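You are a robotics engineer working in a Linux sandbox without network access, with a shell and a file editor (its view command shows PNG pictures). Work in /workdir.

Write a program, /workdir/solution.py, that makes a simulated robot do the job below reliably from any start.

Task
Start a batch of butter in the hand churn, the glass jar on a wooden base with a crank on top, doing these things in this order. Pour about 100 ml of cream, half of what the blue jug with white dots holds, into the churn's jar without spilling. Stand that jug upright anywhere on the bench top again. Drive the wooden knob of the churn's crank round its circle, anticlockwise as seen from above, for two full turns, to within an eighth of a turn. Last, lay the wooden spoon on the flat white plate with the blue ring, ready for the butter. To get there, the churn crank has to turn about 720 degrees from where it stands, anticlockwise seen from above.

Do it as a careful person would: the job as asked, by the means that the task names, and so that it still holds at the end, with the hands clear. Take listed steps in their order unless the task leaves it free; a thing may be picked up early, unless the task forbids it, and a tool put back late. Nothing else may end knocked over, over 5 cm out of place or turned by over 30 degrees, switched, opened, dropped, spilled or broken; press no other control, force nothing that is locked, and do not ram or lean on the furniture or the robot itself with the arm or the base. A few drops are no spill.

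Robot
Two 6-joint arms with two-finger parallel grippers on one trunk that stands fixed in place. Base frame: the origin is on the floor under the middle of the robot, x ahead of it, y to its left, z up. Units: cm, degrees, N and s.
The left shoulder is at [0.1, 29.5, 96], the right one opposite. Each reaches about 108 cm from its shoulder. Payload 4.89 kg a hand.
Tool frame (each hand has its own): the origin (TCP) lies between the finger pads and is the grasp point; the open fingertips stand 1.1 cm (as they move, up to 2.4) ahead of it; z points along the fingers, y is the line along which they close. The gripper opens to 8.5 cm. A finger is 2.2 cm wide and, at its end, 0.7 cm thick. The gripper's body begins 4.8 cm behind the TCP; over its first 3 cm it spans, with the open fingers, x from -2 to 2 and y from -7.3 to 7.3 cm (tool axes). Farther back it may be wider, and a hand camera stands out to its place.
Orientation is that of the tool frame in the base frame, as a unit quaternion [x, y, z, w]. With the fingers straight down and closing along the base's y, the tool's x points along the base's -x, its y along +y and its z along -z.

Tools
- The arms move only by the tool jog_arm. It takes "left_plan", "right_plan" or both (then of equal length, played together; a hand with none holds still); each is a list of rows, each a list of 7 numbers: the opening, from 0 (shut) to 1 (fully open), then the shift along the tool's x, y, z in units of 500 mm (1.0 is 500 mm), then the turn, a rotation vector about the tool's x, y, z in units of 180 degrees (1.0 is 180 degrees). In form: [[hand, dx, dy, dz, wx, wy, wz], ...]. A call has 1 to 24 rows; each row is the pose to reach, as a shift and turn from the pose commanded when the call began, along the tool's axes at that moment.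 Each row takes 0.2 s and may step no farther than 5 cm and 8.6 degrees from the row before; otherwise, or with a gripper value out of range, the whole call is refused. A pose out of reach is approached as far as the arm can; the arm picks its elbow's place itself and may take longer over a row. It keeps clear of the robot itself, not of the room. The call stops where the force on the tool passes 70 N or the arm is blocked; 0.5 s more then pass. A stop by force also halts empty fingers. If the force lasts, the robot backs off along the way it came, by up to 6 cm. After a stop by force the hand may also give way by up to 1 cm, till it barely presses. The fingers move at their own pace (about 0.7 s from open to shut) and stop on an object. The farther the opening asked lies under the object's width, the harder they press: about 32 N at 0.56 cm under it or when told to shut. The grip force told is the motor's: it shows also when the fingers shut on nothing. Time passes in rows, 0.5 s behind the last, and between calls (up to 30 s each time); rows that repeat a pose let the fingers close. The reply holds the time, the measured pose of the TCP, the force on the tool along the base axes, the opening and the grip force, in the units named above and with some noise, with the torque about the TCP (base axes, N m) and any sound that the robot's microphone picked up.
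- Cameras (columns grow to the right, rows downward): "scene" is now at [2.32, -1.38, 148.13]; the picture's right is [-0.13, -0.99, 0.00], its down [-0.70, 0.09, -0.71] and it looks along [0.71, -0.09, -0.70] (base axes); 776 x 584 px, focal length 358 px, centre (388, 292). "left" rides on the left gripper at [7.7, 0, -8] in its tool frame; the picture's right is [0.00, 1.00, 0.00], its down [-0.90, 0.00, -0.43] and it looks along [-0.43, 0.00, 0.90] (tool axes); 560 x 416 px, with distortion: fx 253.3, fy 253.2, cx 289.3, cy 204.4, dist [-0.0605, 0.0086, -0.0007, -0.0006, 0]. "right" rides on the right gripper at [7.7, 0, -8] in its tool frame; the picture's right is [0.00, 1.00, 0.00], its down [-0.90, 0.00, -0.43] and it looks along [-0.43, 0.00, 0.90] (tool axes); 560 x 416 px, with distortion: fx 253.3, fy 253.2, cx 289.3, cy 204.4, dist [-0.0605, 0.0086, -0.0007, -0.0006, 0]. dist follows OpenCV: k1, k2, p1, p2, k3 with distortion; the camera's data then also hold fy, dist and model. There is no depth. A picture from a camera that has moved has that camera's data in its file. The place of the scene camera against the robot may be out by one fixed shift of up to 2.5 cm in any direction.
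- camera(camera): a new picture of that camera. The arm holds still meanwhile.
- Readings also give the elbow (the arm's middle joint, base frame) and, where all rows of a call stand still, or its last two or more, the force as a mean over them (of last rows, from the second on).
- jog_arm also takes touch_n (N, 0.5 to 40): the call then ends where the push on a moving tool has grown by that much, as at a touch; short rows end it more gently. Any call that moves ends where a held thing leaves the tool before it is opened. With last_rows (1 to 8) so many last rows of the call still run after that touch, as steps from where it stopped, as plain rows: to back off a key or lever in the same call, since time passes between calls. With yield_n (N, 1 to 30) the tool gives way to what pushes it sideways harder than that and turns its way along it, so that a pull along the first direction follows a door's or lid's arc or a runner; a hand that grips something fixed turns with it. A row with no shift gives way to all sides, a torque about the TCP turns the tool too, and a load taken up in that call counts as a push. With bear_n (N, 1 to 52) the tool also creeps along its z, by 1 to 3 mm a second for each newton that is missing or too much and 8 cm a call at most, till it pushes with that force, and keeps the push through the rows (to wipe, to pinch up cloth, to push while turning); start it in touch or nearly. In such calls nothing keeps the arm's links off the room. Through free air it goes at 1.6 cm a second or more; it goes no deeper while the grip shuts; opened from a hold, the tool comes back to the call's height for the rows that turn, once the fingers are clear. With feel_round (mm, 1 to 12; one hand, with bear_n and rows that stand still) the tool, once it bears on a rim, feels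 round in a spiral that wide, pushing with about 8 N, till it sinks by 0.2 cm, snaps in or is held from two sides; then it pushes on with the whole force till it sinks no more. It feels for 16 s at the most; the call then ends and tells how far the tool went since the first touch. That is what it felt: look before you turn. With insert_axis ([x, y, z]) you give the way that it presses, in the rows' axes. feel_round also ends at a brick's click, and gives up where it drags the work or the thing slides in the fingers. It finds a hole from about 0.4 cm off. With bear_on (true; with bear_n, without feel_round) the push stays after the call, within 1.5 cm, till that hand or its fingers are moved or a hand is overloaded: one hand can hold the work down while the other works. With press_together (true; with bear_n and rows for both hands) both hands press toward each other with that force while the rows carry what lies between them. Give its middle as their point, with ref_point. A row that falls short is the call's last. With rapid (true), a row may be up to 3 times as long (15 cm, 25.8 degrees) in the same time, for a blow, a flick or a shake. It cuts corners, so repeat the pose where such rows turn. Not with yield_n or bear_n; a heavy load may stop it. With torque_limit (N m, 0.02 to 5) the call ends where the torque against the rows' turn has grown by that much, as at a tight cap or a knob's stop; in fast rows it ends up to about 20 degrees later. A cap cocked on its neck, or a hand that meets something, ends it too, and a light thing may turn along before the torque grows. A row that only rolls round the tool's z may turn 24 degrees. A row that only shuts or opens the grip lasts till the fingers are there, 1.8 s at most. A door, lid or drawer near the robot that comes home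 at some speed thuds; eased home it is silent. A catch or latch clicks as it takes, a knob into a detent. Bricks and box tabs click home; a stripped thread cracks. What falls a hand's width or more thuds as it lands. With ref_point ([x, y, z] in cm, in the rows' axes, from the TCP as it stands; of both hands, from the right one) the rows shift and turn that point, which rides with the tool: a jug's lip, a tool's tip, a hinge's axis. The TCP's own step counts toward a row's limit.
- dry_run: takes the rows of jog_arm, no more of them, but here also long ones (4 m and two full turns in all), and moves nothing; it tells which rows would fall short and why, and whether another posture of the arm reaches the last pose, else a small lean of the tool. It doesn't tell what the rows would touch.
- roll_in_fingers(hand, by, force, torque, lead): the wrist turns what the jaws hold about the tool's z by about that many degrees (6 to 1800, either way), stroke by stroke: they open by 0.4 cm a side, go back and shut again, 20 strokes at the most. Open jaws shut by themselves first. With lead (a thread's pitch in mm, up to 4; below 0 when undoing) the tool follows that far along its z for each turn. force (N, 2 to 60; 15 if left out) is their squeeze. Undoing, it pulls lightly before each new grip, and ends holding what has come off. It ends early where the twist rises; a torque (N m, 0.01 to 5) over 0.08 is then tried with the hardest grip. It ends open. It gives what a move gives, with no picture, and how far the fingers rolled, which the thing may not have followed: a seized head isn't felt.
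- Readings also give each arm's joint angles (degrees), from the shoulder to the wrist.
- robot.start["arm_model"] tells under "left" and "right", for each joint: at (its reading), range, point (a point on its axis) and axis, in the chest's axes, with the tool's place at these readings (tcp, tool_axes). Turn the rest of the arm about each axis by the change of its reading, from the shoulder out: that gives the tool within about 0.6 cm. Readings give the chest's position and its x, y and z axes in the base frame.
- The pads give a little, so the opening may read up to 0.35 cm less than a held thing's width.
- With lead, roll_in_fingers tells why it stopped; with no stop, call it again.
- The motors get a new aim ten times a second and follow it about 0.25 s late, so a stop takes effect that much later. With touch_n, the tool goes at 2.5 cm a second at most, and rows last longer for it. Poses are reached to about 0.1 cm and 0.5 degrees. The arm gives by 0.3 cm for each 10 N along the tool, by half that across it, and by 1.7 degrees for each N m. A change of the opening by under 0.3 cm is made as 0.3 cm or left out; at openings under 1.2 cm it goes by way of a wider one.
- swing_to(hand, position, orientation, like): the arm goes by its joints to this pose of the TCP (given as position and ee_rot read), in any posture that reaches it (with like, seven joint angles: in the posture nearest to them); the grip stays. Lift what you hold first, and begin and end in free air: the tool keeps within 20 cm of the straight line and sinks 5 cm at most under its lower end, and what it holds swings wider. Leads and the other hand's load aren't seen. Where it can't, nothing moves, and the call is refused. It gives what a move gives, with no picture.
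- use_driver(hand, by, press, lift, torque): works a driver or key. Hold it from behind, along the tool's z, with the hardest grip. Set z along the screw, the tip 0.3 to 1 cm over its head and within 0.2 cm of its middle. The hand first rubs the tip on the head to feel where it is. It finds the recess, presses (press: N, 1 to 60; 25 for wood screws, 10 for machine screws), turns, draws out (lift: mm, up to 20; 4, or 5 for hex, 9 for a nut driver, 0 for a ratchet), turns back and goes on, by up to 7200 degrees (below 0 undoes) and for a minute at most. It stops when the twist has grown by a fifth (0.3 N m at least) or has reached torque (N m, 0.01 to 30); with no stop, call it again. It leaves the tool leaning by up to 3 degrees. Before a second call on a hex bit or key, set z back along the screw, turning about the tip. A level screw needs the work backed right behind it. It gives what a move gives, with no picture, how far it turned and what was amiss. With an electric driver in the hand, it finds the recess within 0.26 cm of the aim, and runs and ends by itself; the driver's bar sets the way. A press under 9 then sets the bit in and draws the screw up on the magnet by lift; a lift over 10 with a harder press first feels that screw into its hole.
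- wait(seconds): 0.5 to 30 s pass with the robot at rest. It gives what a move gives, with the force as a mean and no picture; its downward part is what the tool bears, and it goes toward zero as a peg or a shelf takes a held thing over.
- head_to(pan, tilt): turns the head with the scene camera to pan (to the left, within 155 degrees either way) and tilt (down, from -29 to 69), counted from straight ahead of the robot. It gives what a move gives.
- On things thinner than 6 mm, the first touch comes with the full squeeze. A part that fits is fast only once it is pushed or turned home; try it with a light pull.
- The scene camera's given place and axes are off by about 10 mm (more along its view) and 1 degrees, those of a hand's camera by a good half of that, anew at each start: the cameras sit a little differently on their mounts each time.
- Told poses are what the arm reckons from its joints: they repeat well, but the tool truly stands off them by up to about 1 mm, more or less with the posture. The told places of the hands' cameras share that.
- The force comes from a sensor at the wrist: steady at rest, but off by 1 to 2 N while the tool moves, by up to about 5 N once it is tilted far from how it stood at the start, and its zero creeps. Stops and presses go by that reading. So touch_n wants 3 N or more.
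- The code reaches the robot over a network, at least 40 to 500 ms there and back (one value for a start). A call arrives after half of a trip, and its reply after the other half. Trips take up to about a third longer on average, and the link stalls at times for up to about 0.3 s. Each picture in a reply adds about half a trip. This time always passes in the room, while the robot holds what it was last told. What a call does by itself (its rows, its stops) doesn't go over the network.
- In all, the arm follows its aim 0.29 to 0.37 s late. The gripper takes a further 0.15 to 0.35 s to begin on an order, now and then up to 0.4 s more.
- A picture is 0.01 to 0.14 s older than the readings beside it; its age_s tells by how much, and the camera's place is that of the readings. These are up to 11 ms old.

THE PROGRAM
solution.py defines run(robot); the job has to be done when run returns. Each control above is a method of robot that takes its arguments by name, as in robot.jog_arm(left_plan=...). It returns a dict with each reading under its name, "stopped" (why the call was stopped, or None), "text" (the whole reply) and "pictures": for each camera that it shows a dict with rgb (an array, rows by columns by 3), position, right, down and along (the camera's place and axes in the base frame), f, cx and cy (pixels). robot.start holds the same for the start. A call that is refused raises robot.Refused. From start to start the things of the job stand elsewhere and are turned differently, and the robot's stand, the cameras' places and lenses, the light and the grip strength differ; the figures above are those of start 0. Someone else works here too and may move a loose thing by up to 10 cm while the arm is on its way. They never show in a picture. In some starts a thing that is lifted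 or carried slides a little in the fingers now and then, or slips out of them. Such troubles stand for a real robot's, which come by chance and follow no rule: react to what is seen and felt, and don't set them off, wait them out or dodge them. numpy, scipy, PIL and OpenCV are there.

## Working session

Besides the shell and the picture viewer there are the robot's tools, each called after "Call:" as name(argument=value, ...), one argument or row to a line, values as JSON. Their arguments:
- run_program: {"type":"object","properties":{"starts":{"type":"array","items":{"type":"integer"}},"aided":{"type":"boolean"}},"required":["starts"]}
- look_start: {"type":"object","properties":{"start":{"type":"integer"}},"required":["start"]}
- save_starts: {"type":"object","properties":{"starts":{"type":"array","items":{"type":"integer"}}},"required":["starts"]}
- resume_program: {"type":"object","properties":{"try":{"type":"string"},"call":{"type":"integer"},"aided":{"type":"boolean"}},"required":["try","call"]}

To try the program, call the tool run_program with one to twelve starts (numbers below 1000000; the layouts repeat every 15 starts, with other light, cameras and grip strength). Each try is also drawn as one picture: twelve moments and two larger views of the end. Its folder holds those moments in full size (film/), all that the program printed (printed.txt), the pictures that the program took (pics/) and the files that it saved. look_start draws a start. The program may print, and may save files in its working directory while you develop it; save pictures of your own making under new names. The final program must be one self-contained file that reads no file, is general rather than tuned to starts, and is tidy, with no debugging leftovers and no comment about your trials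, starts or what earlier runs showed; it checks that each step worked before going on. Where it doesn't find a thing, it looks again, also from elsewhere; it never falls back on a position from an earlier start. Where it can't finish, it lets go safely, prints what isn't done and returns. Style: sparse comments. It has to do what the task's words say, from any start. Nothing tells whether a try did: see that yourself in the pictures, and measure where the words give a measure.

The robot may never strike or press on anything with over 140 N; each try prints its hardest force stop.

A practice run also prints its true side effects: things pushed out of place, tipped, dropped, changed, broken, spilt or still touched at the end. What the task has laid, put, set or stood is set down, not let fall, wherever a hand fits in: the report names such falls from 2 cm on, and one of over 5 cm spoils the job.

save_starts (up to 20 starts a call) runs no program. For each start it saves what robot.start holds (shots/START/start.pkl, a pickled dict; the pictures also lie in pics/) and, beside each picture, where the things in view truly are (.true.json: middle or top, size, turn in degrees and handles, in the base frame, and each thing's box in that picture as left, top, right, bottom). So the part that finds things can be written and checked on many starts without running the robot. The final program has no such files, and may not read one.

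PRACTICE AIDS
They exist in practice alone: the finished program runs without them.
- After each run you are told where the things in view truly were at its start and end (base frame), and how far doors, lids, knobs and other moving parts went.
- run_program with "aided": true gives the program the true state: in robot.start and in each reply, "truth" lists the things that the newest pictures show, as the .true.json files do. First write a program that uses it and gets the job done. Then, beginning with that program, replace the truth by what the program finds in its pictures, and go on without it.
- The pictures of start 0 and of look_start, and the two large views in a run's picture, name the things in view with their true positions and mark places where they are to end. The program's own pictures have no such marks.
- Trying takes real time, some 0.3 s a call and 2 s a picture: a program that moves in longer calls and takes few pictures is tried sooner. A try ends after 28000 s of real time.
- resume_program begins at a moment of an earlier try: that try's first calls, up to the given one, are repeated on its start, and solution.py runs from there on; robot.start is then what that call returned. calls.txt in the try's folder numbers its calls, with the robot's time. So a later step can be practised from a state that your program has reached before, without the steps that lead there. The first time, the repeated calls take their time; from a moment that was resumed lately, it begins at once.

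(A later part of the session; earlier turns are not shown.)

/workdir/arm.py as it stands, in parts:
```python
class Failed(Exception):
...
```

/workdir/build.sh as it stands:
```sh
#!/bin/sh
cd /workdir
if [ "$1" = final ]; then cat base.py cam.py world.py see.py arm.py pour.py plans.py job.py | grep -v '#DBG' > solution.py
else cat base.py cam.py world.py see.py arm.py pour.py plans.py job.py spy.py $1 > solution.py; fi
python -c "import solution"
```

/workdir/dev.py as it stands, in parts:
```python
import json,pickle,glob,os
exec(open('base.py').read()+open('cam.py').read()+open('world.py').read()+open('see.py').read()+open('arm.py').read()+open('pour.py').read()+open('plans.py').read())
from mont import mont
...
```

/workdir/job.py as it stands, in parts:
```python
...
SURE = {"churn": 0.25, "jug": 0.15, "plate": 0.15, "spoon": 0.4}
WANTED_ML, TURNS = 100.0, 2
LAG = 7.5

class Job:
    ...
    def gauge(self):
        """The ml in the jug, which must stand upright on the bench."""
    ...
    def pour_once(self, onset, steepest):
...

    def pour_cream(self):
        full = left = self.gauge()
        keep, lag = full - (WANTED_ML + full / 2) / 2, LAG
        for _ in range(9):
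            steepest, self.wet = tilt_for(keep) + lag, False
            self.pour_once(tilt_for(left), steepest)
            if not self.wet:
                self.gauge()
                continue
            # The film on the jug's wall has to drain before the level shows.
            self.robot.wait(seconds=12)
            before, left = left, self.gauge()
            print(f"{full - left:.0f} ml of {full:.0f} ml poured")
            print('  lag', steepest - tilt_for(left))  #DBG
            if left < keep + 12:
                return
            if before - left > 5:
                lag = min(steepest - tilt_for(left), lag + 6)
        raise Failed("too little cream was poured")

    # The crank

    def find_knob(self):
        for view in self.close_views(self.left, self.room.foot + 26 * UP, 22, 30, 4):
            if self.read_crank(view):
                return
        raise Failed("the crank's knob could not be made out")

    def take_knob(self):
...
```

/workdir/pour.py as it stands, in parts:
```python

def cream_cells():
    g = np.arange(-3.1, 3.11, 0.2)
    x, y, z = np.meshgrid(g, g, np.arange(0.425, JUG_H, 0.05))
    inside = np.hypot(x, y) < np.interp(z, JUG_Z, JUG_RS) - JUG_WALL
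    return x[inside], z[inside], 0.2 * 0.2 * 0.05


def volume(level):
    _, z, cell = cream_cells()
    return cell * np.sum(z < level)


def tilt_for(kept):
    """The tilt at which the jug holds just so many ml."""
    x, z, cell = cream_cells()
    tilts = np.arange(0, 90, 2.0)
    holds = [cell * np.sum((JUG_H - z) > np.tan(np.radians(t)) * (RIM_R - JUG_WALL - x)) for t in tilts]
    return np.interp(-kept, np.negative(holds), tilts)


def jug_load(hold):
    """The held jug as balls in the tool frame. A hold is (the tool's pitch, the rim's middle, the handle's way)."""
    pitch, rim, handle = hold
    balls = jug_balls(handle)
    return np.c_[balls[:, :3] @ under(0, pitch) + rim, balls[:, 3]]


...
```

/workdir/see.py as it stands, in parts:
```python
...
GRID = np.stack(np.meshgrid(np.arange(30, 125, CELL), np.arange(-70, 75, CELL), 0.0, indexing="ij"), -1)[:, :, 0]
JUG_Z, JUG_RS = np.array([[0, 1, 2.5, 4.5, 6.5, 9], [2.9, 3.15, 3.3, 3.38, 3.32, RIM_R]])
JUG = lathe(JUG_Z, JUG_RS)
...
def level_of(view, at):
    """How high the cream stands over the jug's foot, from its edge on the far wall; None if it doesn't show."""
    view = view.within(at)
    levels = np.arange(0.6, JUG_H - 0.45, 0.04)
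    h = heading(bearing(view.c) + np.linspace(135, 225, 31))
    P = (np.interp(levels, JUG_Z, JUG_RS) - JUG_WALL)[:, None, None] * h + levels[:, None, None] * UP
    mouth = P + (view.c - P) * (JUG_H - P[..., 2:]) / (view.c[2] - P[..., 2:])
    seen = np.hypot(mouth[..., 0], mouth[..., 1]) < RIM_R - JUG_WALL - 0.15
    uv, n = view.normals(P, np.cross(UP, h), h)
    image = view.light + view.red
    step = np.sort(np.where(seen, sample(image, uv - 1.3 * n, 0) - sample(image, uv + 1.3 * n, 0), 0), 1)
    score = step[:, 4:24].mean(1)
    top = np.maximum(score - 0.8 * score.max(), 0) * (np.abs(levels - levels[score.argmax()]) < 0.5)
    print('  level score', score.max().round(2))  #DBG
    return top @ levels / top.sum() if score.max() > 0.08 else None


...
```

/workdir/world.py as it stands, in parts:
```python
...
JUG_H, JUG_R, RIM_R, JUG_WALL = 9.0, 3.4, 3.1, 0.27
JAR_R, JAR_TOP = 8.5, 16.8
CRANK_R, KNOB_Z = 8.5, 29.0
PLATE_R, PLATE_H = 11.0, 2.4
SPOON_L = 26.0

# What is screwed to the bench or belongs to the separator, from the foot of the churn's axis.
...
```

```bash
cd /workdir && python - <<'E'
s=open('see.py').read()
s=s.replace('[2.9, 3.15, 3.3, 3.38, 3.32, RIM_R]','[2.96, 3.21, 3.36, 3.44, 3.38, RIM_R + 0.03]')
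s=s.replace("P = (np.interp(levels, JUG_Z, JUG_RS) - JUG_WALL)[:, None, None]","P = (np.interp(levels, JUG_Z, JUG_RS) - JUG_WALL - 0.06)[:, None, None]")
open('see.py','w').write(s)
s=open('pour.py').read()
a=s.index('def cream_cells'); b=s.index('def jug_load')
s=s[:a]+'''def volume(level):
    return ML_PER_CM * (level - JUG_FLOOR)


def tilt_for(kept):
    """The tilt at which the jug holds just so many ml."""
    tilts, x = np.arange(0, 90, 1.0), np.cos(np.linspace(0, np.pi, 60))
    depth = JUG_H - JUG_FLOOR - np.outer(np.tan(np.radians(tilts)), (RIM_R - JUG_WALL) * (1 - x))
    return np.interp(-kept, -ML_PER_CM * np.average(np.maximum(depth, 0), 1, 1 - x * x), tilts)


'''+s[b:]
open('pour.py','w').write(s)
s=open('world.py').read()
s=s.replace('JAR_R, JAR_TOP','JUG_FLOOR, ML_PER_CM = 0.7, 38.5\nJAR_R, JAR_TOP',1).replace('SPOON_L = 26.0\n','')
open('world.py','w').write(s)
E
grep -n SPOON_L *.py | grep -v solution; python -c "
from dev import *
for k in (240,200,160,130,100,95,70): print(k,tilt_for(k))
print(volume(5.9),volume(3.16),volume(3.45),volume(3.02))"
```

```text
240 36.13236612806366
200 47.65038692506324
160 55.665901515111166
130 60.498269795273885
100 65.42069715330256
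95 66.2725642795781
70 70.76215084156206
200.20000000000002 94.71 105.875 89.32000000000001
```

```bash
cd /workdir && python - <<'E'
s=open('job.py').read()
a=s.index('    def pour_cream'); b=s.index('    # The crank')
s=s[:a]+'''    def gauge_drained(self, wanted):
        """The ml left after a pour; the film on the jug's wall hides the level until it has run down."""
        for _ in range(2):
            self.robot.wait(seconds=12)
            left = self.gauge()
            if left < wanted + ML_SLACK:
                break
        return left

    def pour_cream(self):
        full = left = self.gauge()
        keep = full - (WANTED_ML + full / 2) / 2
        steepest = tilt_for(keep) + LAG
        for _ in range(9):
            self.wet = False
            self.pour_once(tilt_for(left), steepest)
            if not self.wet:
                self.gauge()
                continue
            before, left = left, self.gauge_drained(keep)
            print(f"{full - left:.0f} ml of {full:.0f} ml poured")
            if left < keep + ML_SLACK:
                return
            if before - left < 8:
                steepest += 3
        raise Failed("too little cream was poured")

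'''+s[b:]
s=s.replace('WANTED_ML, TURNS = 100.0, 2\nLAG = 7.5','WANTED_ML, ML_SLACK, TURNS = 100.0, 14.0, 2\nLAG = 7.8  # Cream is slow: degrees of tilt beyond the one at which it would come to rest.')
open('job.py','w').write(s)
E
./build.sh
```

```text
(no output)
```

Call:
run_program(
  starts=[2,3,4,5],
  aided=true,
)

```text
start 2: the program ran to its end; ended at 159 s after 75 calls; force stops 0; side effects: none; picture: runs/014_start2/film.png
truly, at the start (base frame, cm): coffee bean jug middle [57.9, 25.7, 84.5], turned 86.0 degrees; churn jar middle [93.0, 10.0, 89.3], turned -90.0 degrees; dairy bench top [84.0, -32.0, 80.0], turned -90.0 degrees; churn crank middle [93.0, 6.9, 98.8], turned to 0.0 degrees (shut 0.0, open 360.0); butter spoon middle [61.9, 8.3, 80.4], turned 39.0 degrees; plate middle [79.0, -24.8, 81.2], turned 154.0 degrees
truly, at the end (base frame, cm): coffee bean jug middle [57.7, 25.5, 84.5], turned 87.0 degrees; churn jar middle [93.0, 10.0, 89.3], turned -90.0 degrees; dairy bench top [84.0, -32.0, 80.0], turned -90.0 degrees; churn crank middle [92.5, 6.9, 98.8], turned to 711.6 degrees (shut 0.0, open 360.0); butter spoon middle [79.1, -24.5, 82.8], turned 39.0 degrees; plate middle [79.0, -24.8, 81.2], turned 155.0 degrees
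truly, parts that move: churn crank turns from 0 (shut) to 360 (open) degrees: 0 at the start, 0 to 711.6 on the way, 711.6 at the end; separator crank turns from 0 (shut) to 360 (open) degrees: 0 at the start, 0 to 0 on the way, 0 at the end; separator cock turns from 0 (shut) to 90 (open) degrees: 0 at the start, 0 to 0 on the way, 0 at the end; second dairy drawer slides from 0 (shut) to 374 (open) mm: -0 at the start, -0 to -0 on the way, -0 at the end; first dairy drawer slides from 0 (shut) to 374 (open) mm: -0 at the start, -0 to -0 on the way, -0 at the end; cheese press lever turns from 0 (shut) to 108 (open) degrees: -0 at the start, -0 to -0 on the way, -0 at the end; third dairy drawer slides from 0 (shut) to 374 (open) mm: 0 at the start, 0 to 0 on the way, 0 at the end; incubator knob turns from 0 (shut) to 200 (open) degrees: 0 at the start, 0 to 0 on the way, 0 at the end
0.15 -0.11] [0.   0.1  0.03] TRUE now 269.9
  leg 359 2.6 [-5.3 -5.8  1.6] [-0.21 -0.35 -0.08] [ 0.   -0.    0.02] TRUE now 351.7
  leg 448 2.64 [ 1.1 -5.   1.5] [-0.03 -0.22 -0.2 ] [ 0.   -0.09  0.02] TRUE now 449.1
  leg 538 2.64 [5.5 6.4 1.8] [ 0.16  0.34 -0.17] [ 0.02 -0.    0.02] TRUE now 532.9
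  leg 628 2.64 [-0.6  4.3  2. ] [-0.01  0.15 -0.08] [0.   0.1  0.03] TRUE now 629.8
  leg 719 2.6 [-5.  -6.7  1.5] [-0.18 -0.36 -0.07] [-0.01  0.    0.03] TRUE now 711.5
  crank -97.29644625178655 0.925 TRUE now 711.6
crank turned by 712 degrees
time 118.3
  see spoon [0.82] [61.85  8.26 79.99] 39.373096568783765 ERR [-0.05 -0.04] 0.4 z 80.0 tilt 0
  see plate [0.31] [ 78.99 -24.53  80.  ] -1.7613457091582245e-11 ERR [-0.01  0.27] -154.0 z 80.0 tilt 0
  see jug [0.39] [57.63 23.11 79.98] 1.3765089869802178 ERR [ 0.05 -0.01] -85.6 z 80.0 tilt 0
spoon 37.0 cm from the middle of the plate
  spoon plan right (-2, array([59.81,  6.59, 82.46, 39.37, 70.  ]))
  see spoon [0.67] [61.65  8.16 79.99] 39.04453966224393 ERR [-0.25 -0.14] 0.0 z 80.0 tilt 0
  see spoon [0.79] [61.74  8.26 80.  ] 39.35153174830677 ERR [-0.16 -0.04] 0.4 z 80.0 tilt 0
  SHORT right 136.2 stopped in row 8 (right hand): the force on the tool changed by as much as was asked; the commanded pose now lies on the row's line, as far along as the tool got [59.67  6.53 82.54] [59.71  6.59 81.46] 0.19380126910238754 [-1.1  1.8  2.4]
  touch stopped in row 8 (right hand): the force on the tool changed by as much as was asked; the commanded pose now lies on the row's line, as far along as the tool got [-0.04 -0.06  0.08] [-1.1  1.8  2.4]
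  pinched 1.2 [-1.22  1.69  1.77]
  see plate [0.38] [ 78.8  -24.88  80.03] 1.1132435357438743e-11 ERR [-0.2  -0.08] -154.0 z 80.0 tilt 0
  SHORT right 148.1 stopped in row 13 (right hand): the force on the tool changed by as much as was asked; the commanded pose now lies on the row's line, as far along as the tool got [ 76.92 -26.3   85.2 ] [ 76.93 -26.25  82.82] 0.3050955179024893 [-1.2  1.7  2.5]
  laid stopped in row 13 (right hand): the force on the tool changed by as much as was asked; the commanded pose now lies on the row's line, as far along as the tool got [-0.01 -0.05 -0.02] [-1.2  1.7  2.5]
  see spoon [0.84] [ 80.79 -23.79  80.01] 39.14942113643528 ERR [1.69 0.71] 0.1 z 82.4 tilt 0
  see plate [0.57] [ 78.66 -24.91  80.06] 8.535282079838389e-11 ERR [-0.34 -0.11] -155.0 z 80.0 tilt 0
  see jug [0.] None None 
spoon 2.4 cm from the middle of the plate
time 153.6

start 3: the program ran to its end; ended at 172 s after 74 calls; force stops 0; side effects: none; picture: runs/014_start3/film.png
truly, at the start (base frame, cm): coffee bean jug middle [81.3, 33.0, 84.5], turned -141.0 degrees; churn jar middle [88.0, 15.0, 89.3], turned -90.0 degrees; dairy bench top [79.0, -27.0, 80.0], turned -90.0 degrees; churn crank middle [88.0, 11.9, 98.8], turned to 0.0 degrees (shut 0.0, open 360.0); butter spoon middle [60.5, 13.4, 80.4], turned 171.0 degrees; plate middle [65.0, -24.8, 81.2], turned -122.0 degrees
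truly, at the end (base frame, cm): coffee bean jug middle [81.4, 33.1, 84.5], turned -141.0 degrees; churn jar middle [88.0, 15.0, 89.3], turned -90.0 degrees; dairy bench top [79.0, -27.0, 80.0], turned -90.0 degrees; churn crank middle [87.6, 11.9, 98.8], turned to 712.0 degrees (shut 0.0, open 360.0); butter spoon middle [64.6, -24.3, 82.8], turned 155.0 degrees; plate middle [65.0, -24.8, 81.2], turned -122.0 degrees; separator cock middle [75.3, 64.6, 112.2], turned to 0.0 degrees (shut 0.0, open 90.0); incubator knob middle [76.7, -57.0, 107.5], turned to 0.0 degrees (shut 0.0, open 200.0)
truly, parts that move: churn crank turns from 0 (shut) to 360 (open) degrees: 0 at the start, 0 to 712 on the way, 712 at the end; incubator knob turns from 0 (shut) to 200 (open) degrees: 0 at the start, 0 to 0 on the way, 0 at the end; separator crank turns from 0 (shut) to 360 (open) degrees: 0 at the start, 0 to 0 on the way, 0 at the end; separator cock turns from 0 (shut) to 90 (open) degrees: 0 at the start, 0 to 0 on the way, 0 at the end; first dairy drawer slides from 0 (shut) to 374 (open) mm: -0 at the start, -0 to -0 on the way, -0 at the end; second dairy drawer slides from 0 (shut) to 374 (open) mm: -0 at the start, -0 to -0 on the way, -0 at the end; cheese press lever turns from 0 (shut) to 108 (open) degrees: -0 at the start, -0 to -0 on the way, -0 at the end; third dairy drawer slides from 0 (shut) to 374 (open) mm: 0 at the start, 0 to 0 on the way, 0 at the end
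18 -0.05] [ 0.    0.02 -0.02] TRUE now 267.8
  leg 360 2.62 [-3.5 -1.2 -1.2] [-0.1  -0.12 -0.05] [-0.02  0.   -0.01] TRUE now 350.9
  leg 449 2.62 [ 3.1 -4.1 -1.5] [ 0.14 -0.24 -0.12] [-0.   -0.02 -0.02] TRUE now 448.5
  leg 539 2.7 [ 4.3 -0.5 -1.1] [ 0.21  0.05 -0.11] [ 0.05 -0.   -0.02] TRUE now 532.4
  leg 629 2.62 [ 0.   4.3 -1.2] [ 0.04  0.26 -0.01] [-0.   -0.01 -0.02] TRUE now 627.9
  leg 721 2.62 [-3.5 -2.  -1.2] [-0.1  -0.13 -0.06] [-0.    0.   -0.02] TRUE now 711.9
  crank -97.79568958241029 0.95 TRUE now 712.0
crank turned by 712 degrees
time 132.2
  see spoon [0.83] [60.54 13.43 80.  ] 170.63192289122983 ERR [0.04 0.03] -0.4 z 80.0 tilt 0
  see plate [0.26] [ 64.77 -24.4   80.  ] 1.0975772417545502e-11 ERR [-0.23  0.4 ] 122.0 z 80.0 tilt 0
  see jug [0.41] [82.73 34.44 79.98] -1.9448722290074556 ERR [-0.52 -0.16] 139.1 z 80.0 tilt 0
spoon 38.1 cm from the middle of the plate
  spoon plan left (1, array([59.24, 13.65, 82.4 , -9.37, 80.  ]))
  see spoon [0.86] [60.62 13.35 79.99] 170.54415653847076 ERR [ 0.12 -0.05] -0.5 z 80.0 tilt 0
  see spoon [0.8] [60.72 13.35 79.99] 170.5898321082983 ERR [ 0.22 -0.05] -0.4 z 80.0 tilt 0
  SHORT left 146.2 stopped in row 9 (left hand): the force on the tool changed by as much as was asked; the commanded pose now lies on the row's line, as far along as the tool got [59.44 13.6  82.48] [59.42 13.57 81.4 ] 0.18639964917799356 [ 0.1 -0.2  0.7]
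  touch stopped in row 9 (left hand): the force on the tool changed by as much as was asked; the commanded pose now lies on the row's line, as far along as the tool got [0.02 0.03 0.08] [ 0.1 -0.2  0.7]
  pinched 1.22 [ 0.16 -0.19 -0.3 ]
  see plate [0.34] [ 64.82 -24.72  79.99] -3.588821036252323e-12 ERR [-0.18  0.08] 122.0 z 80.0 tilt 0
  SHORT left 159.7 stopped in row 14 (left hand): the force on the tool changed by as much as was asked; the commanded pose now lies on the row's line, as far along as the tool got [ 63.61 -23.84  85.1 ] [ 63.6  -23.83  82.77] 0.04777981968236613 [ 0.5 -0.5  0.9]
  laid stopped in row 14 (left hand): the force on the tool changed by as much as was asked; the commanded pose now lies on the row's line, as far along as the tool got [ 0.01 -0.01 -0.07] [ 0.5 -0.5  0.9]
  see spoon [0.75] [ 64.59 -24.86  80.01] 155.59753432381638 ERR [-0.01 -0.56] 0.6 z 82.4 tilt 0
  see plate [0.5] [ 64.79 -24.6   80.05] -2.3489119841203266e-11 ERR [-0.21  0.2 ] 122.0 z 80.0 tilt 0
  see jug [0.] None None 
spoon 0.3 cm from the middle of the plate
time 165.6

start 4: the program ran to its end; ended at 236 s after 105 calls; force stops 0; side effects: none; picture: runs/014_start4/film.png
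truly, at the start (base frame, cm): coffee bean jug middle [53.6, 42.5, 84.5], turned 85.0 degrees; churn jar middle [88.0, 15.0, 89.3], turned -90.0 degrees; dairy bench top [79.0, -27.0, 80.0], turned -90.0 degrees; churn crank middle [88.0, 11.9, 98.8], turned to 0.0 degrees (shut 0.0, open 360.0); butter spoon middle [69.7, 36.5, 80.4], turned -123.0 degrees; plate middle [80.8, -7.6, 81.2], turned 64.0 degrees
truly, at the end (base frame, cm): coffee bean jug middle [53.9, 42.4, 84.5], turned 86.0 degrees; churn jar middle [88.0, 15.0, 89.3], turned -90.0 degrees; dairy bench top [79.0, -27.0, 80.0], turned -90.0 degrees; churn crank middle [87.7, 11.9, 98.8], turned to 715.3 degrees (shut 0.0, open 360.0); butter spoon middle [80.0, -7.2, 82.8], turned -179.0 degrees; plate middle [80.8, -7.6, 81.2], turned 64.0 degrees; incubator knob middle [76.7, -57.0, 107.5], turned to 0.0 degrees (shut 0.0, open 200.0); separator cock middle [75.3, 64.6, 112.2], turned to 0.0 degrees (shut 0.0, open 90.0)
truly, parts that move: churn crank turns from 0 (shut) to 360 (open) degrees: 0 at the start, 0 to 715.3 on the way, 715.3 at the end; incubator knob turns from 0 (shut) to 200 (open) degrees: 0 at the start, 0 to 0 on the way, 0 at the end; separator crank turns from 0 (shut) to 360 (open) degrees: 0 at the start, 0 to 0 on the way, 0 at the end; first dairy drawer slides from 0 (shut) to 374 (open) mm: -0 at the start, -0 to -0 on the way, -0 at the end; second dairy drawer slides from 0 (shut) to 374 (open) mm: -0 at the start, -0 to -0 on the way, -0 at the end; cheese press lever turns from 0 (shut) to 108 (open) degrees: -0 at the start, -0 to -0 on the way, -0 at the end; separator cock turns from 0 (shut) to 90 (open) degrees: 0 at the start, 0 to 0 on the way,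 0 at the end
8.7  35.85 81.4 ] 0.40299947161936656 [-0.5 -0.9  1.4]
  touch stopped in row 8 (left hand): the force on the tool changed by as much as was asked; the commanded pose now lies on the row's line, as far along as the tool got [0.01 0.04 0.11] [-0.5 -0.9  1.4]
  pinched 1.2 [-0.72  0.2   0.21]
  SHORT left 188.4 stopped in row 11 (left hand): the held thing left the tool; the commanded pose is now the measured one [59.52 10.31 87.2 ] [79.12 -7.01 87.45] 7.27346921823304 [-0.5  0.   0.1]
  see spoon [0.87] [62.28 14.28 79.98] 197.3797242801898 ERR [-0.02  0.08] 0.4 z 80.0 tilt 0
  see spoon [0.92] [62.24 14.33 79.98] 197.1374908923588 ERR [-0.06  0.13] 0.1 z 80.0 tilt 0
  see plate [0.43] [80.22 -7.14 80.02] 2.2762528929307484e-11 ERR [-0.58  0.46] -64.0 z 80.0 tilt 0
  see jug [0.18] [53.51 40.07 80.01] -0.108631908478247 ERR [-0.23  0.04] -86.1 z 80.0 tilt 0
spoon 28.0 cm from the middle of the plate
  spoon plan left (1, array([60.98, 13.94, 82.4 , 17.14, 80.  ]))
  see spoon [0.92] [62.46 14.18 79.99] 196.82586991813517 ERR [ 0.16 -0.02] -0.2 z 80.0 tilt 0
  see spoon [0.85] [62.48 14.19 80.  ] 196.79196668729895 ERR [ 0.18 -0.01] -0.2 z 80.0 tilt 0
  SHORT left 210.5 stopped in row 8 (left hand): the force on the tool changed by as much as was asked; the commanded pose now lies on the row's line, as far along as the tool got [61.21 13.83 82.51] [61.22 13.81 81.4 ] 0.07353343623549445 [-0.4  0.1  1.7]
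  touch stopped in row 8 (left hand): the force on the tool changed by as much as was asked; the commanded pose now lies on the row's line, as far along as the tool got [-0.01  0.02  0.11] [-0.4  0.1  1.7]
  pinched 1.2 [-0.78 -0.24  0.11]
  see plate [0.34] [80.59 -7.64 80.04] -2.983404702111476e-11 ERR [-0.21 -0.04] -64.0 z 80.0 tilt 0
  SHORT left 223.5 stopped in row 12 (left hand): the force on the tool changed by as much as was asked; the commanded pose now lies on the row's line, as far along as the tool got [78.81 -7.22 85.38] [78.88 -7.18 82.81] 0.48437750857422424 [-0.4 -0.2  1.4]
  laid stopped in row 12 (left hand): the force on the tool changed by as much as was asked; the commanded pose now lies on the row's line, as far along as the tool got [-0.07 -0.04  0.17] [-0.4 -0.2  1.4]
  see spoon [0.72] [80.7  -7.8  80.01] 181.47331641465573 ERR [ 0.7 -0.6] 0.5 z 82.4 tilt 0
  see plate [0.56] [80.49 -7.39 80.07] -5.837025320764315e-12 ERR [-0.31  0.21] -64.0 z 80.0 tilt 0
  see jug [0.] None None 
spoon 0.5 cm from the middle of the plate
time 229.5

start 5: the program ran to its end; ended at 235 s after 119 calls; force stops 1, the hardest at 73 N; side effects: none; picture: runs/014_start5/film.png
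truly, at the start (base frame, cm): coffee bean jug middle [86.2, 24.9, 84.5], turned 36.0 degrees; churn jar middle [93.0, 5.0, 89.3], turned -90.0 degrees; dairy bench top [84.0, -37.0, 80.0], turned -90.0 degrees; churn crank middle [93.0, 1.9, 98.8], turned to 0.0 degrees (shut 0.0, open 360.0); butter spoon middle [59.3, 33.8, 80.4], turned 106.0 degrees; plate middle [69.2, -33.9, 81.2], turned -119.0 degrees
truly, at the end (base frame, cm): coffee bean jug middle [86.2, 24.8, 84.5], turned 36.0 degrees; churn jar middle [93.0, 5.0, 89.3], turned -90.0 degrees; dairy bench top [84.0, -37.0, 80.0], turned -90.0 degrees; churn crank middle [92.3, 1.9, 98.8], turned to 707.3 degrees (shut 0.0, open 360.0); butter spoon middle [69.3, -27.6, 82.5], turned 115.0 degrees; plate middle [69.2, -33.9, 81.2], turned -119.0 degrees
truly, parts that move: churn crank turns from 0 (shut) to 360 (open) degrees: 0 at the start, -0.1 to 707.6 on the way, 707.3 at the end; separator crank turns from 0 (shut) to 360 (open) degrees: 0 at the start, 0 to 0 on the way, 0 at the end; separator cock turns from 0 (shut) to 90 (open) degrees: 0 at the start, 0 to 0 on the way, 0 at the end; first dairy drawer slides from 0 (shut) to 374 (open) mm: -0 at the start, -0 to -0 on the way, -0 at the end; second dairy drawer slides from 0 (shut) to 374 (open) mm: -0 at the start, -0 to -0 on the way, -0 at the end; cheese press lever turns from 0 (shut) to 108 (open) degrees: -0 at the start, -0 to -0 on the way, -0 at the end; third dairy drawer slides from 0 (shut) to 374 (open) mm: 0 at the start, 0 to 0 on the way, 0 at the end
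.2293208280423115e-11 ERR [ 0.07 -0.08] 119.0 z 80.0 tilt 0
  see jug [0.] None None 
spoon 5.9 cm from the middle of the plate
  spoon plan right (1, array([ 69.58, -27.26,  82.26, -65.41,  90.  ]))
  see spoon [0.59] [ 69.53 -28.06  80.01] 115.79557578637008 ERR [ 0.23 -0.46] 0.8 z 81.2 tilt 4
  see spoon [0.34] [ 69.6  -28.25  80.02] 115.72199714143449 ERR [ 0.3  -0.65] 0.7 z 81.2 tilt 4
  see spoon [0.76] [ 70.02 -26.55  80.  ] 113.10222977535835 ERR [0.72 1.05] -1.9 z 81.2 tilt 4
  see plate [0.56] [ 68.99 -33.78  80.03] -6.640897361711182e-11 ERR [-0.21  0.12] 119.0 z 80.0 tilt 0
  see jug [0.33] [84.1  24.15 79.99] 2.2451208358074997 ERR [-0.17  0.75] -33.8 z 80.0 tilt 0
spoon 7.3 cm from the middle of the plate
  spoon plan right (1, array([ 69.63, -25.63,  82.26, -66.9 ,  90.  ]))
  see spoon [0.62] [ 69.61 -28.33  80.02] 115.99467014341164 ERR [ 0.31 -0.73] 1.0 z 81.2 tilt 4
  see spoon [0.76] [ 69.97 -26.29  80.  ] 113.0423541938916 ERR [0.67 1.31] -2.0 z 81.2 tilt 4
  see plate [0.52] [ 69.01 -33.75  80.04] -1.820131991687872e-11 ERR [-0.19  0.15] 119.0 z 80.0 tilt 0
  see jug [0.31] [84.19 24.42 79.99] 0.03753902489643243 ERR [-0.09  1.02] -36.0 z 80.0 tilt 0
spoon 7.5 cm from the middle of the plate
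  spoon plan right (1, array([ 69.58, -25.37,  82.26, -66.96,  90.  ]))
  see spoon [0.6] [ 69.58 -28.3   80.02] 116.00845209555428 ERR [ 0.28 -0.7 ] 1.0 z 81.2 tilt 4
  see spoon [0.76] [ 70.04 -26.52  80.  ] 113.08301629433622 ERR [0.74 1.08] -1.9 z 81.2 tilt 4
  see plate [0.5] [ 69.02 -33.8   80.03] 1.3069087920860438e-11 ERR [-0.18  0.1 ] 119.0 z 80.0 tilt 0
  see jug [0.33] [84.2  24.17 79.99] 1.1207643093140458 ERR [-0.07  0.77] -34.9 z 80.0 tilt 0
spoon 7.4 cm from the middle of the plate
  spoon plan right (1, array([ 69.65, -25.6 ,  82.26, -66.92,  90.  ]))
  see spoon [0.59] [ 69.54 -28.26  80.01] 115.98099974504528 ERR [ 0.24 -0.66] 1.0 z 81.2 tilt 4
  see spoon [0.76] [ 69.95 -26.36  80.  ] 113.04907717173805 ERR [0.65 1.24] -2.0 z 81.2 tilt 4
  see plate [0.49] [ 68.99 -33.78  80.03] 4.372298792147334e-11 ERR [-0.21  0.12] 119.0 z 80.0 tilt 0
  see jug [0.32] [84.11 24.23 79.99] 0.9377460130043038 ERR [-0.17  0.83] -35.1 z 80.0 tilt 0
spoon 7.5 cm from the middle of the plate
  spoon plan right (1, array([ 69.56, -25.44,  82.26, -66.95,  90.  ]))
  see spoon [0.6] [ 69.55 -28.3   80.02] 116.03914844357992 ERR [ 0.25 -0.7 ] 1.0 z 81.2 tilt 4
Stopped: the spoon did not come to lie on the plate. Not done: laying the spoon on the plate.
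```

```bash
cd /workdir && cat > pr.sh <<'E'
#!/bin/sh
sed 's/stopped in row \([0-9]*\) ([a-z]* hand): the force on the tool changed by as much as was asked; the commanded pose now lies on the row.s line, as far along as the tool got/TOUCH/' /workdir/runs/$1*$2/printed.txt | grep -v 'SHORT.*TOUCH' | cut -c1-220
E
for s in 2 3 4; do echo == $s; ./pr.sh 014 _start$s | grep -E 'level |gripped|pour|SHORT|stood|hold|slip|knob'; done; echo == 5; ./pr.sh 014 _start5 | head -75 | grep -v leg
```

```text
== 2
  level score 0.59
  level 5.877257737105703 199.32442287856955 ERR [ 0.01 -0.05] -2.0 z 80.0 tilt 0
  gripped 7.16 [ 0.05 -0.45  2.14] (60.0, array([-1.72,  0.  , -2.58]), 54.0) TRUE rim [-1.79  0.02 -2.51] tilt 0 handle 56
  hold 7.16 [ 0.04 -0.01 -0.02 -0.17 -0.05 -0.45] 0.99 TRUE rim [-1.84  0.08 -2.46] tilt 0 handle 56
  pour (-30, -70, array([89.99, 12.95, 98.3 ])) 47.81251815441802 73.30663347426524
  hold 7.04 [-0.12 -0.03 -0.26 -0.64  0.79  8.56] 0.9 TRUE rim [-1.65 -0.02 -2.3 ] tilt 1 handle 65
  hold 7.04 [-0.17 -0.05 -0.23 -0.64  0.3   8.99] 0.92 TRUE rim [ 0.6   1.16 -2.82] tilt 34 handle 69
  hold 6.84 [ 0.06 -0.06 -0.41 -0.99  0.27 14.28] 0.86 TRUE rim [-1.72 -0.02 -2.11] tilt 1 handle 72
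  hold 6.84 [ 0.04 -0.07 -0.39 -1.49  1.   14.81] 0.87 TRUE rim [-1.65  0.07 -2.23] tilt 0 handle 72
  stood TOUCH [ 0.02 -0.02 -0.04] [ 0.2 -0.5  0.2]
  hold 6.84 [ 0.05 -0.05 -0.38 -1.26  0.55 15.18] 0.87 TRUE rim [-1.56  0.04 -2.25] tilt 0 handle 71
  level score 0.49
  level 3.286607072385103 99.58437228682646 ERR [ 0.06 -0.03] 0.0 z 80.0 tilt 0
100 ml of 199 ml poured
  knob 2.64 [-0.43 -0.26  1.76] [ 0.03  0.01 -0.06]
== 3
  level score 0.51
  level 5.790840221784659 195.9973485387094 ERR [-0.02 -0.02] 3.0 z 80.0 tilt 0
  gripped 7.14 [ 0.25  0.09 -0.22] (68.0, array([-1.3 , -0.  , -2.82]), 202.0) TRUE rim [-1.37  0.04 -2.85] tilt 0 handle -161
  hold 7.14 [-0.03 -0.06  0.01  0.03  0.03 -0.18] 0.98 TRUE rim [-1.41  0.05 -2.86] tilt 0 handle -161
  pour (-45, -90, array([86.93, 19.04, 98.3 ])) 48.58774194169647 73.72985166692924
  hold 7.14 [-0.08 -0.13  0.03 -0.29 -0.38 -0.21] 0.82 TRUE rim [-1.37 -0.04 -2.84] tilt 0 handle 199
  hold 7.14 [-0.05 -0.11 -0.07 -0.52 -0.85 -0.85] 0.87 TRUE rim [ 0.54  2.1  -3.28] tilt 35 handle 209
  hold 7.14 [-0.09 -0.08  0.01 -0.37 -0.79  0.05] 0.73 TRUE rim [-1.34 -0.04 -2.9 ] tilt 0 handle 199
  hold 7.14 [-0.01 -0.03  0.01  0.11 -0.04 -0.1 ] 0.87 TRUE rim [-1.44 -0.03 -2.84] tilt 0 handle -161
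  stood TOUCH [ 0.06  0.05 -0.03] [0.3 0.4 0.1]
  hold 7.14 [-0.04  0.   -0.04  0.1   0.13  0.15] 0.91 TRUE rim [-1.43  0.05 -2.8 ] tilt 0 handle -161
  level score 0.31
  level 3.306446147874852 100.3481766931818 ERR [-0.07 -0.07] 3.0 z 80.0 tilt 0
96 ml of 196 ml poured
  knob 2.62 [ 0.51  0.91 -1.1 ] [-0.   -0.01  0.05]
== 4
  level score 0.73
  level 5.841946546831918 197.96494205302884 ERR [-0.1  -0.04] -1.0 z 80.0 tilt 0
  gripped 7.15 [-1.21  0.5   0.86] (60.0, array([-1.72,  0.  , -2.58]), 54.0) TRUE rim [-1.88  0.06 -2.43] tilt 0 handle 55
  hold 7.15 [-0.05  0.01  0.02 -0.09  0.06 -0.22] 0.99 TRUE rim [-1.81  0.03 -2.42] tilt 0 handle 55
  pour (-30, -70, array([84.73, 17.98, 98.3 ])) 48.13350054463448 73.47956529338741
  hold 7.13 [-0.27 -0.03 -0.41 -1.23  2.21  4.89] 0.87 TRUE rim [-1.49  0.01 -2.05] tilt 3 handle 61
  pour (-45, -80, array([86.73, 18.98, 98.3 ])) 48.13350054463448 73.47956529338741
  hold 7.13 [-0.27 -0.09 -0.44 -1.39  2.04  4.42] 0.88 TRUE rim [-1.65 -0.08 -1.91] tilt 1 handle 61
  hold 7.13 [-0.22 -0.08 -0.42 -1.35  2.    4.88] 0.88 TRUE rim [ 0.11  1.8  -2.55] tilt 33 handle 64
  hold 7.13 [-0.26 -0.07 -0.44 -1.35  2.23  4.42] 0.88 TRUE rim [-1.68 -0.07 -1.94] tilt 1 handle 61
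  hold 7.13 [-0.15  0.04 -0.43 -1.12  2.27  6.87] 0.94 TRUE rim [-1.65  0.02 -1.98] tilt 1 handle 61
  stood TOUCH [ 0.07 -0.01  0.19] [-1.7 -0.1  1.2]
  hold 7.13 [-0.15  0.06 -0.45 -0.96  1.98  7.38] 0.95 TRUE rim [-1.6   0.03 -1.94] tilt 1 handle 61
  level score 0.61
  level 3.2707492000152483 98.97384420058705 ERR [-0.13 -0.01] 1.0 z 80.0 tilt 0
99 ml of 198 ml poured
  knob 2.65 [-2.05  0.    0.73] [0.02 0.01 0.05]
  SHORT left 159.8 stopped in row 7 (left hand): the held thing left the tool; the commanded pose is now the measured one [69.22 35.48 86.96] [69.29 35.5  87.01] 0.5141167221266261 [-0.7 -0.1 -0.3]
  SHORT left 188.4 stopped in row 11 (left hand): the held thing left the tool; the commanded pose is now the measured one [59.52 10.31 87.2 ] [79.12 -7.01 87.45] 7.27346921823304 [-0.5  0.   0.1]
== 5
mount [-0.04  0.18 -0.24  0.03  0.03  0.2 ] 0.8913043478260869
mount [ 0.24 -0.2  -0.08  0.06  0.1  -0.19] 0.8913043478260869
  see churn [0.58 0.28 0.58] [93.65  4.81 80.01] -1.3679154079503006 ERR [ 0.65 -0.19] 88.6 z 81.8 tilt 0
  see jug [0.41 0.06 0.31] [84.91 23.5  79.99] 0.15678774557791741 ERR [ 0.64 -0.  ] -35.8 z 80.0 tilt 0
  see spoon [0.78 0.64 0.73] [59.83 33.71 79.99] 105.77223796516304 ERR [ 0.53 -0.09] -0.2 z 80.0 tilt 0
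  see plate [0.68 0.8  0.63] [ 69.06 -33.51  80.03] -6.705426338639592e-12 ERR [-0.14  0.39] 119.0 z 80.0 tilt 0
  see churn [0.5] [93.35  4.83 80.  ] -0.7857959337956684 ERR [ 0.35 -0.17] 89.2 z 81.8 tilt 0
  crank -91.76725572467635 0.975 TRUE now 0.0
time 7.0
  see jug [0.23] [84.44 23.39 79.96] 0.679501680851899 ERR [ 0.17 -0.12] -35.3 z 80.0 tilt 0
  level score 0.71
  level 6.011527193349595 204.4937969439594 ERR [ 0.17 -0.12] 3.0 z 80.0 tilt 0
  see jug [0.45] [84.34 23.35 80.07] 1.928579660155302 ERR [ 0.06 -0.15] -34.1 z 80.0 tilt 0
  see jug [0.37] [84.18 23.35 80.13] 5.016624888632432 ERR [-0.09 -0.15] -31.0 z 80.0 tilt 0
  gripped 7.08 [-3.21 -0.99  0.92] (40.0, array([-2.57, -0.  , -1.76]), 49.0) TRUE rim [-2.63  0.03 -1.69] tilt 0 handle 46
  hold 7.08 [-0.02  0.02 -0.03 -0.03  0.58 -0.08] 0.99 TRUE rim [-2.6   0.02 -1.63] tilt 1 handle 46
  pour (-60, -40, array([90.35,  7.83, 98.3 ])) 46.55559270983769 72.65083494690587
  hold 7.08 [-0.08 -0.05 -0.03 -0.05  0.28 -1.09] 0.93 TRUE rim [-2.6   0.01 -1.69] tilt 0 handle 46
  hold 7.08 [-0.14 -0.02 -0.    0.09 -0.25  0.35] 0.91 TRUE rim [-1.41  2.21 -2.42] tilt 32 handle 48
  hold 7.08 [-0.07 -0.05 -0.01 -0.02  0.25 -1.04] 0.93 TRUE rim [-2.58  0.11 -1.74] tilt 0 handle 45
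  hold 7.08 [-0.01  0.02 -0.03  0.04  0.54 -0.03] 0.99 TRUE rim [-2.56  0.07 -1.69] tilt 1 handle 46
  stood TOUCH [ 0.01 -0.02  0.02] [-2.2 -1.2  1.3]
  hold 7.08 [ 0.02  0.03 -0.01  0.04  0.27 -0.  ] 1.0 TRUE rim [-2.6   0.08 -1.7 ] tilt 0 handle 46
  see jug [0.33] [84.5  23.27 79.96] -0.8291848530636795 ERR [ 0.22 -0.13] -36.8 z 80.0 tilt 0
  level score 0.45
  level 3.700202069540622 115.50777967731395 ERR [ 0.22 -0.13] 3.0 z 80.0 tilt 0
89 ml of 204 ml poured
time 69.5
  crank -91.1773788420281 0.95 TRUE now 0.0
  crank -90.8114895174122 0.925 TRUE now 0.0
  knob 2.64 [-2.56 -0.05  0.81] [-0.02 -0.    0.  ]
  SHORT left 83.7 None [101.51   4.25 109.89] [101.6    4.78 109.98] 0.695065679137517 [-0.9 -8.1  1.1]
  SHORT left 95.3 stopped in row 9 (left hand): the force on the tool passed its limit at 73 N (the readings are from after the stop); the commanded pose is now the measured one [ 99.74  -3.1  109.8 ] [101.48   4.74 110.
  crank -61.15627859351023 0.95 TRUE now 389.5
crank turned by 390 degrees
  crank -60.73027141028442 0.975 TRUE now 389.5
  knob 2.64 [-3.02 -1.79  0.58] [-0.05 -0.04  0.02]
  SHORT left 117.2 None [ 91.18  13.77 109.96] [ 90.94  13.1  110.01] 1.2196023130901017 [1.4 9.3 0.2]
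  SHORT left 127.8 None [ 86.7   -1.23 114.76] [ 86.48  -1.69 114.73] 0.5709598745002873 [-2.3 -1.8  1.1]
  crank -104.3799279867191 0.95 TRUE now 707.3
crank turned by 707 degrees
time 129.7
  see spoon [0.82] [59.65 33.74 79.99] 105.77111339304827 ERR [ 0.35 -0.06] -0.2 z 80.0 tilt 0
  see plate [0.05] [103.84  29.22  80.  ] -3.164287648581256e-12 ERR [34.64 63.12] 119.0 z 80.0 tilt 0
  see jug [0.46] [84.96 23.16 79.99] 0.6819092891809723 ERR [ 0.68 -0.25] -35.3 z 80.0 tilt 0
spoon 67.9 cm from the middle of the plate
  spoon plan left (1, array([ 59.12,  35.59,  82.45, -74.23,  60.  ]))
  see spoon [0.46] [59.51 33.46 80.03] 105.78968840601544 ERR [ 0.21 -0.34] -0.2 z 80.0 tilt 0
  see spoon [0.66] [64.   29.6  79.97] 104.12272949840184 ERR [ 0.1 -0.3] 0.1 z 80.0 tilt 0
  see spoon [0.91] [65.25 28.95 79.99] 104.09479001057147 ERR [ 0.35 -0.15] 0.1 z 80.0 tilt 0
  see plate [0.06] [ 69.53 -33.85  80.  ] -9.860909279539258e-14 ERR [0.33 0.05] 119.0 z 80.0 tilt 0
  see jug [0.46] [84.8  23.15 79.99] 0.7676394331533618 ERR [ 0.53 -0.25] -35.2 z 80.0 tilt 0
spoon 62.6 cm from the middle of the plate
  spoon plan left (1, array([ 64.78,  30.82,  82.45, -75.91,  60.  ]))
  see spoon [0.4] [65.14 28.7  80.03] 104.23107977501968 ERR [ 0.24 -0.4 ] 0.2 z 80.0 tilt 0
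  see spoon [0.58] [65.   28.84 80.04] 104.44939967291201 ERR [ 0.1  -0.26] 0.4 z 80.0 tilt 0
  touch TOUCH [-0.02  0.03  0.15] [-0.6  0.1  1.2]
  pinched 1.21 [-0.43  0.56 -0.49]
  SHORT left 164.7 stopped in row 23 (left hand): the held thing left the tool; the commanded pose is now the measured one [ 68.23 -30.74  87.4 ] [ 68.11 -31.83  87.55] 0.6180242604378924 [-1.4 -0.3  0.4]
  see spoon [0.15] [ 71.58 -33.07  80.  ] 116.91974184498065 ERR [ 2.28 -5.47] 1.9 z 81.2 tilt 4
  see spoon [0.65] [ 71.54 -33.67  79.99] 116.39438811168193 ERR [ 2.24 -6.07] 1.4 z 81.2 tilt 4
  see spoon [0.71] [ 70.   -27.83  80.01] 114.35552251979828 ERR [ 0.7  -0.23] -0.6 z 81.2 tilt 4
  see spoon [0.67] [ 70.   -28.17  80.01] 114.59432605581085 ERR [ 0.7  -0.57] -0.4 z 81.2 tilt 4
  see plate [0.46] [ 69.27 -33.98  80.08] 2.2293208280423115e-11 ERR [ 0.07 -0.08] 119.0 z 80.0 tilt 0
  see jug [0.] None None 
spoon 5.9 cm from the middle of the plate
```

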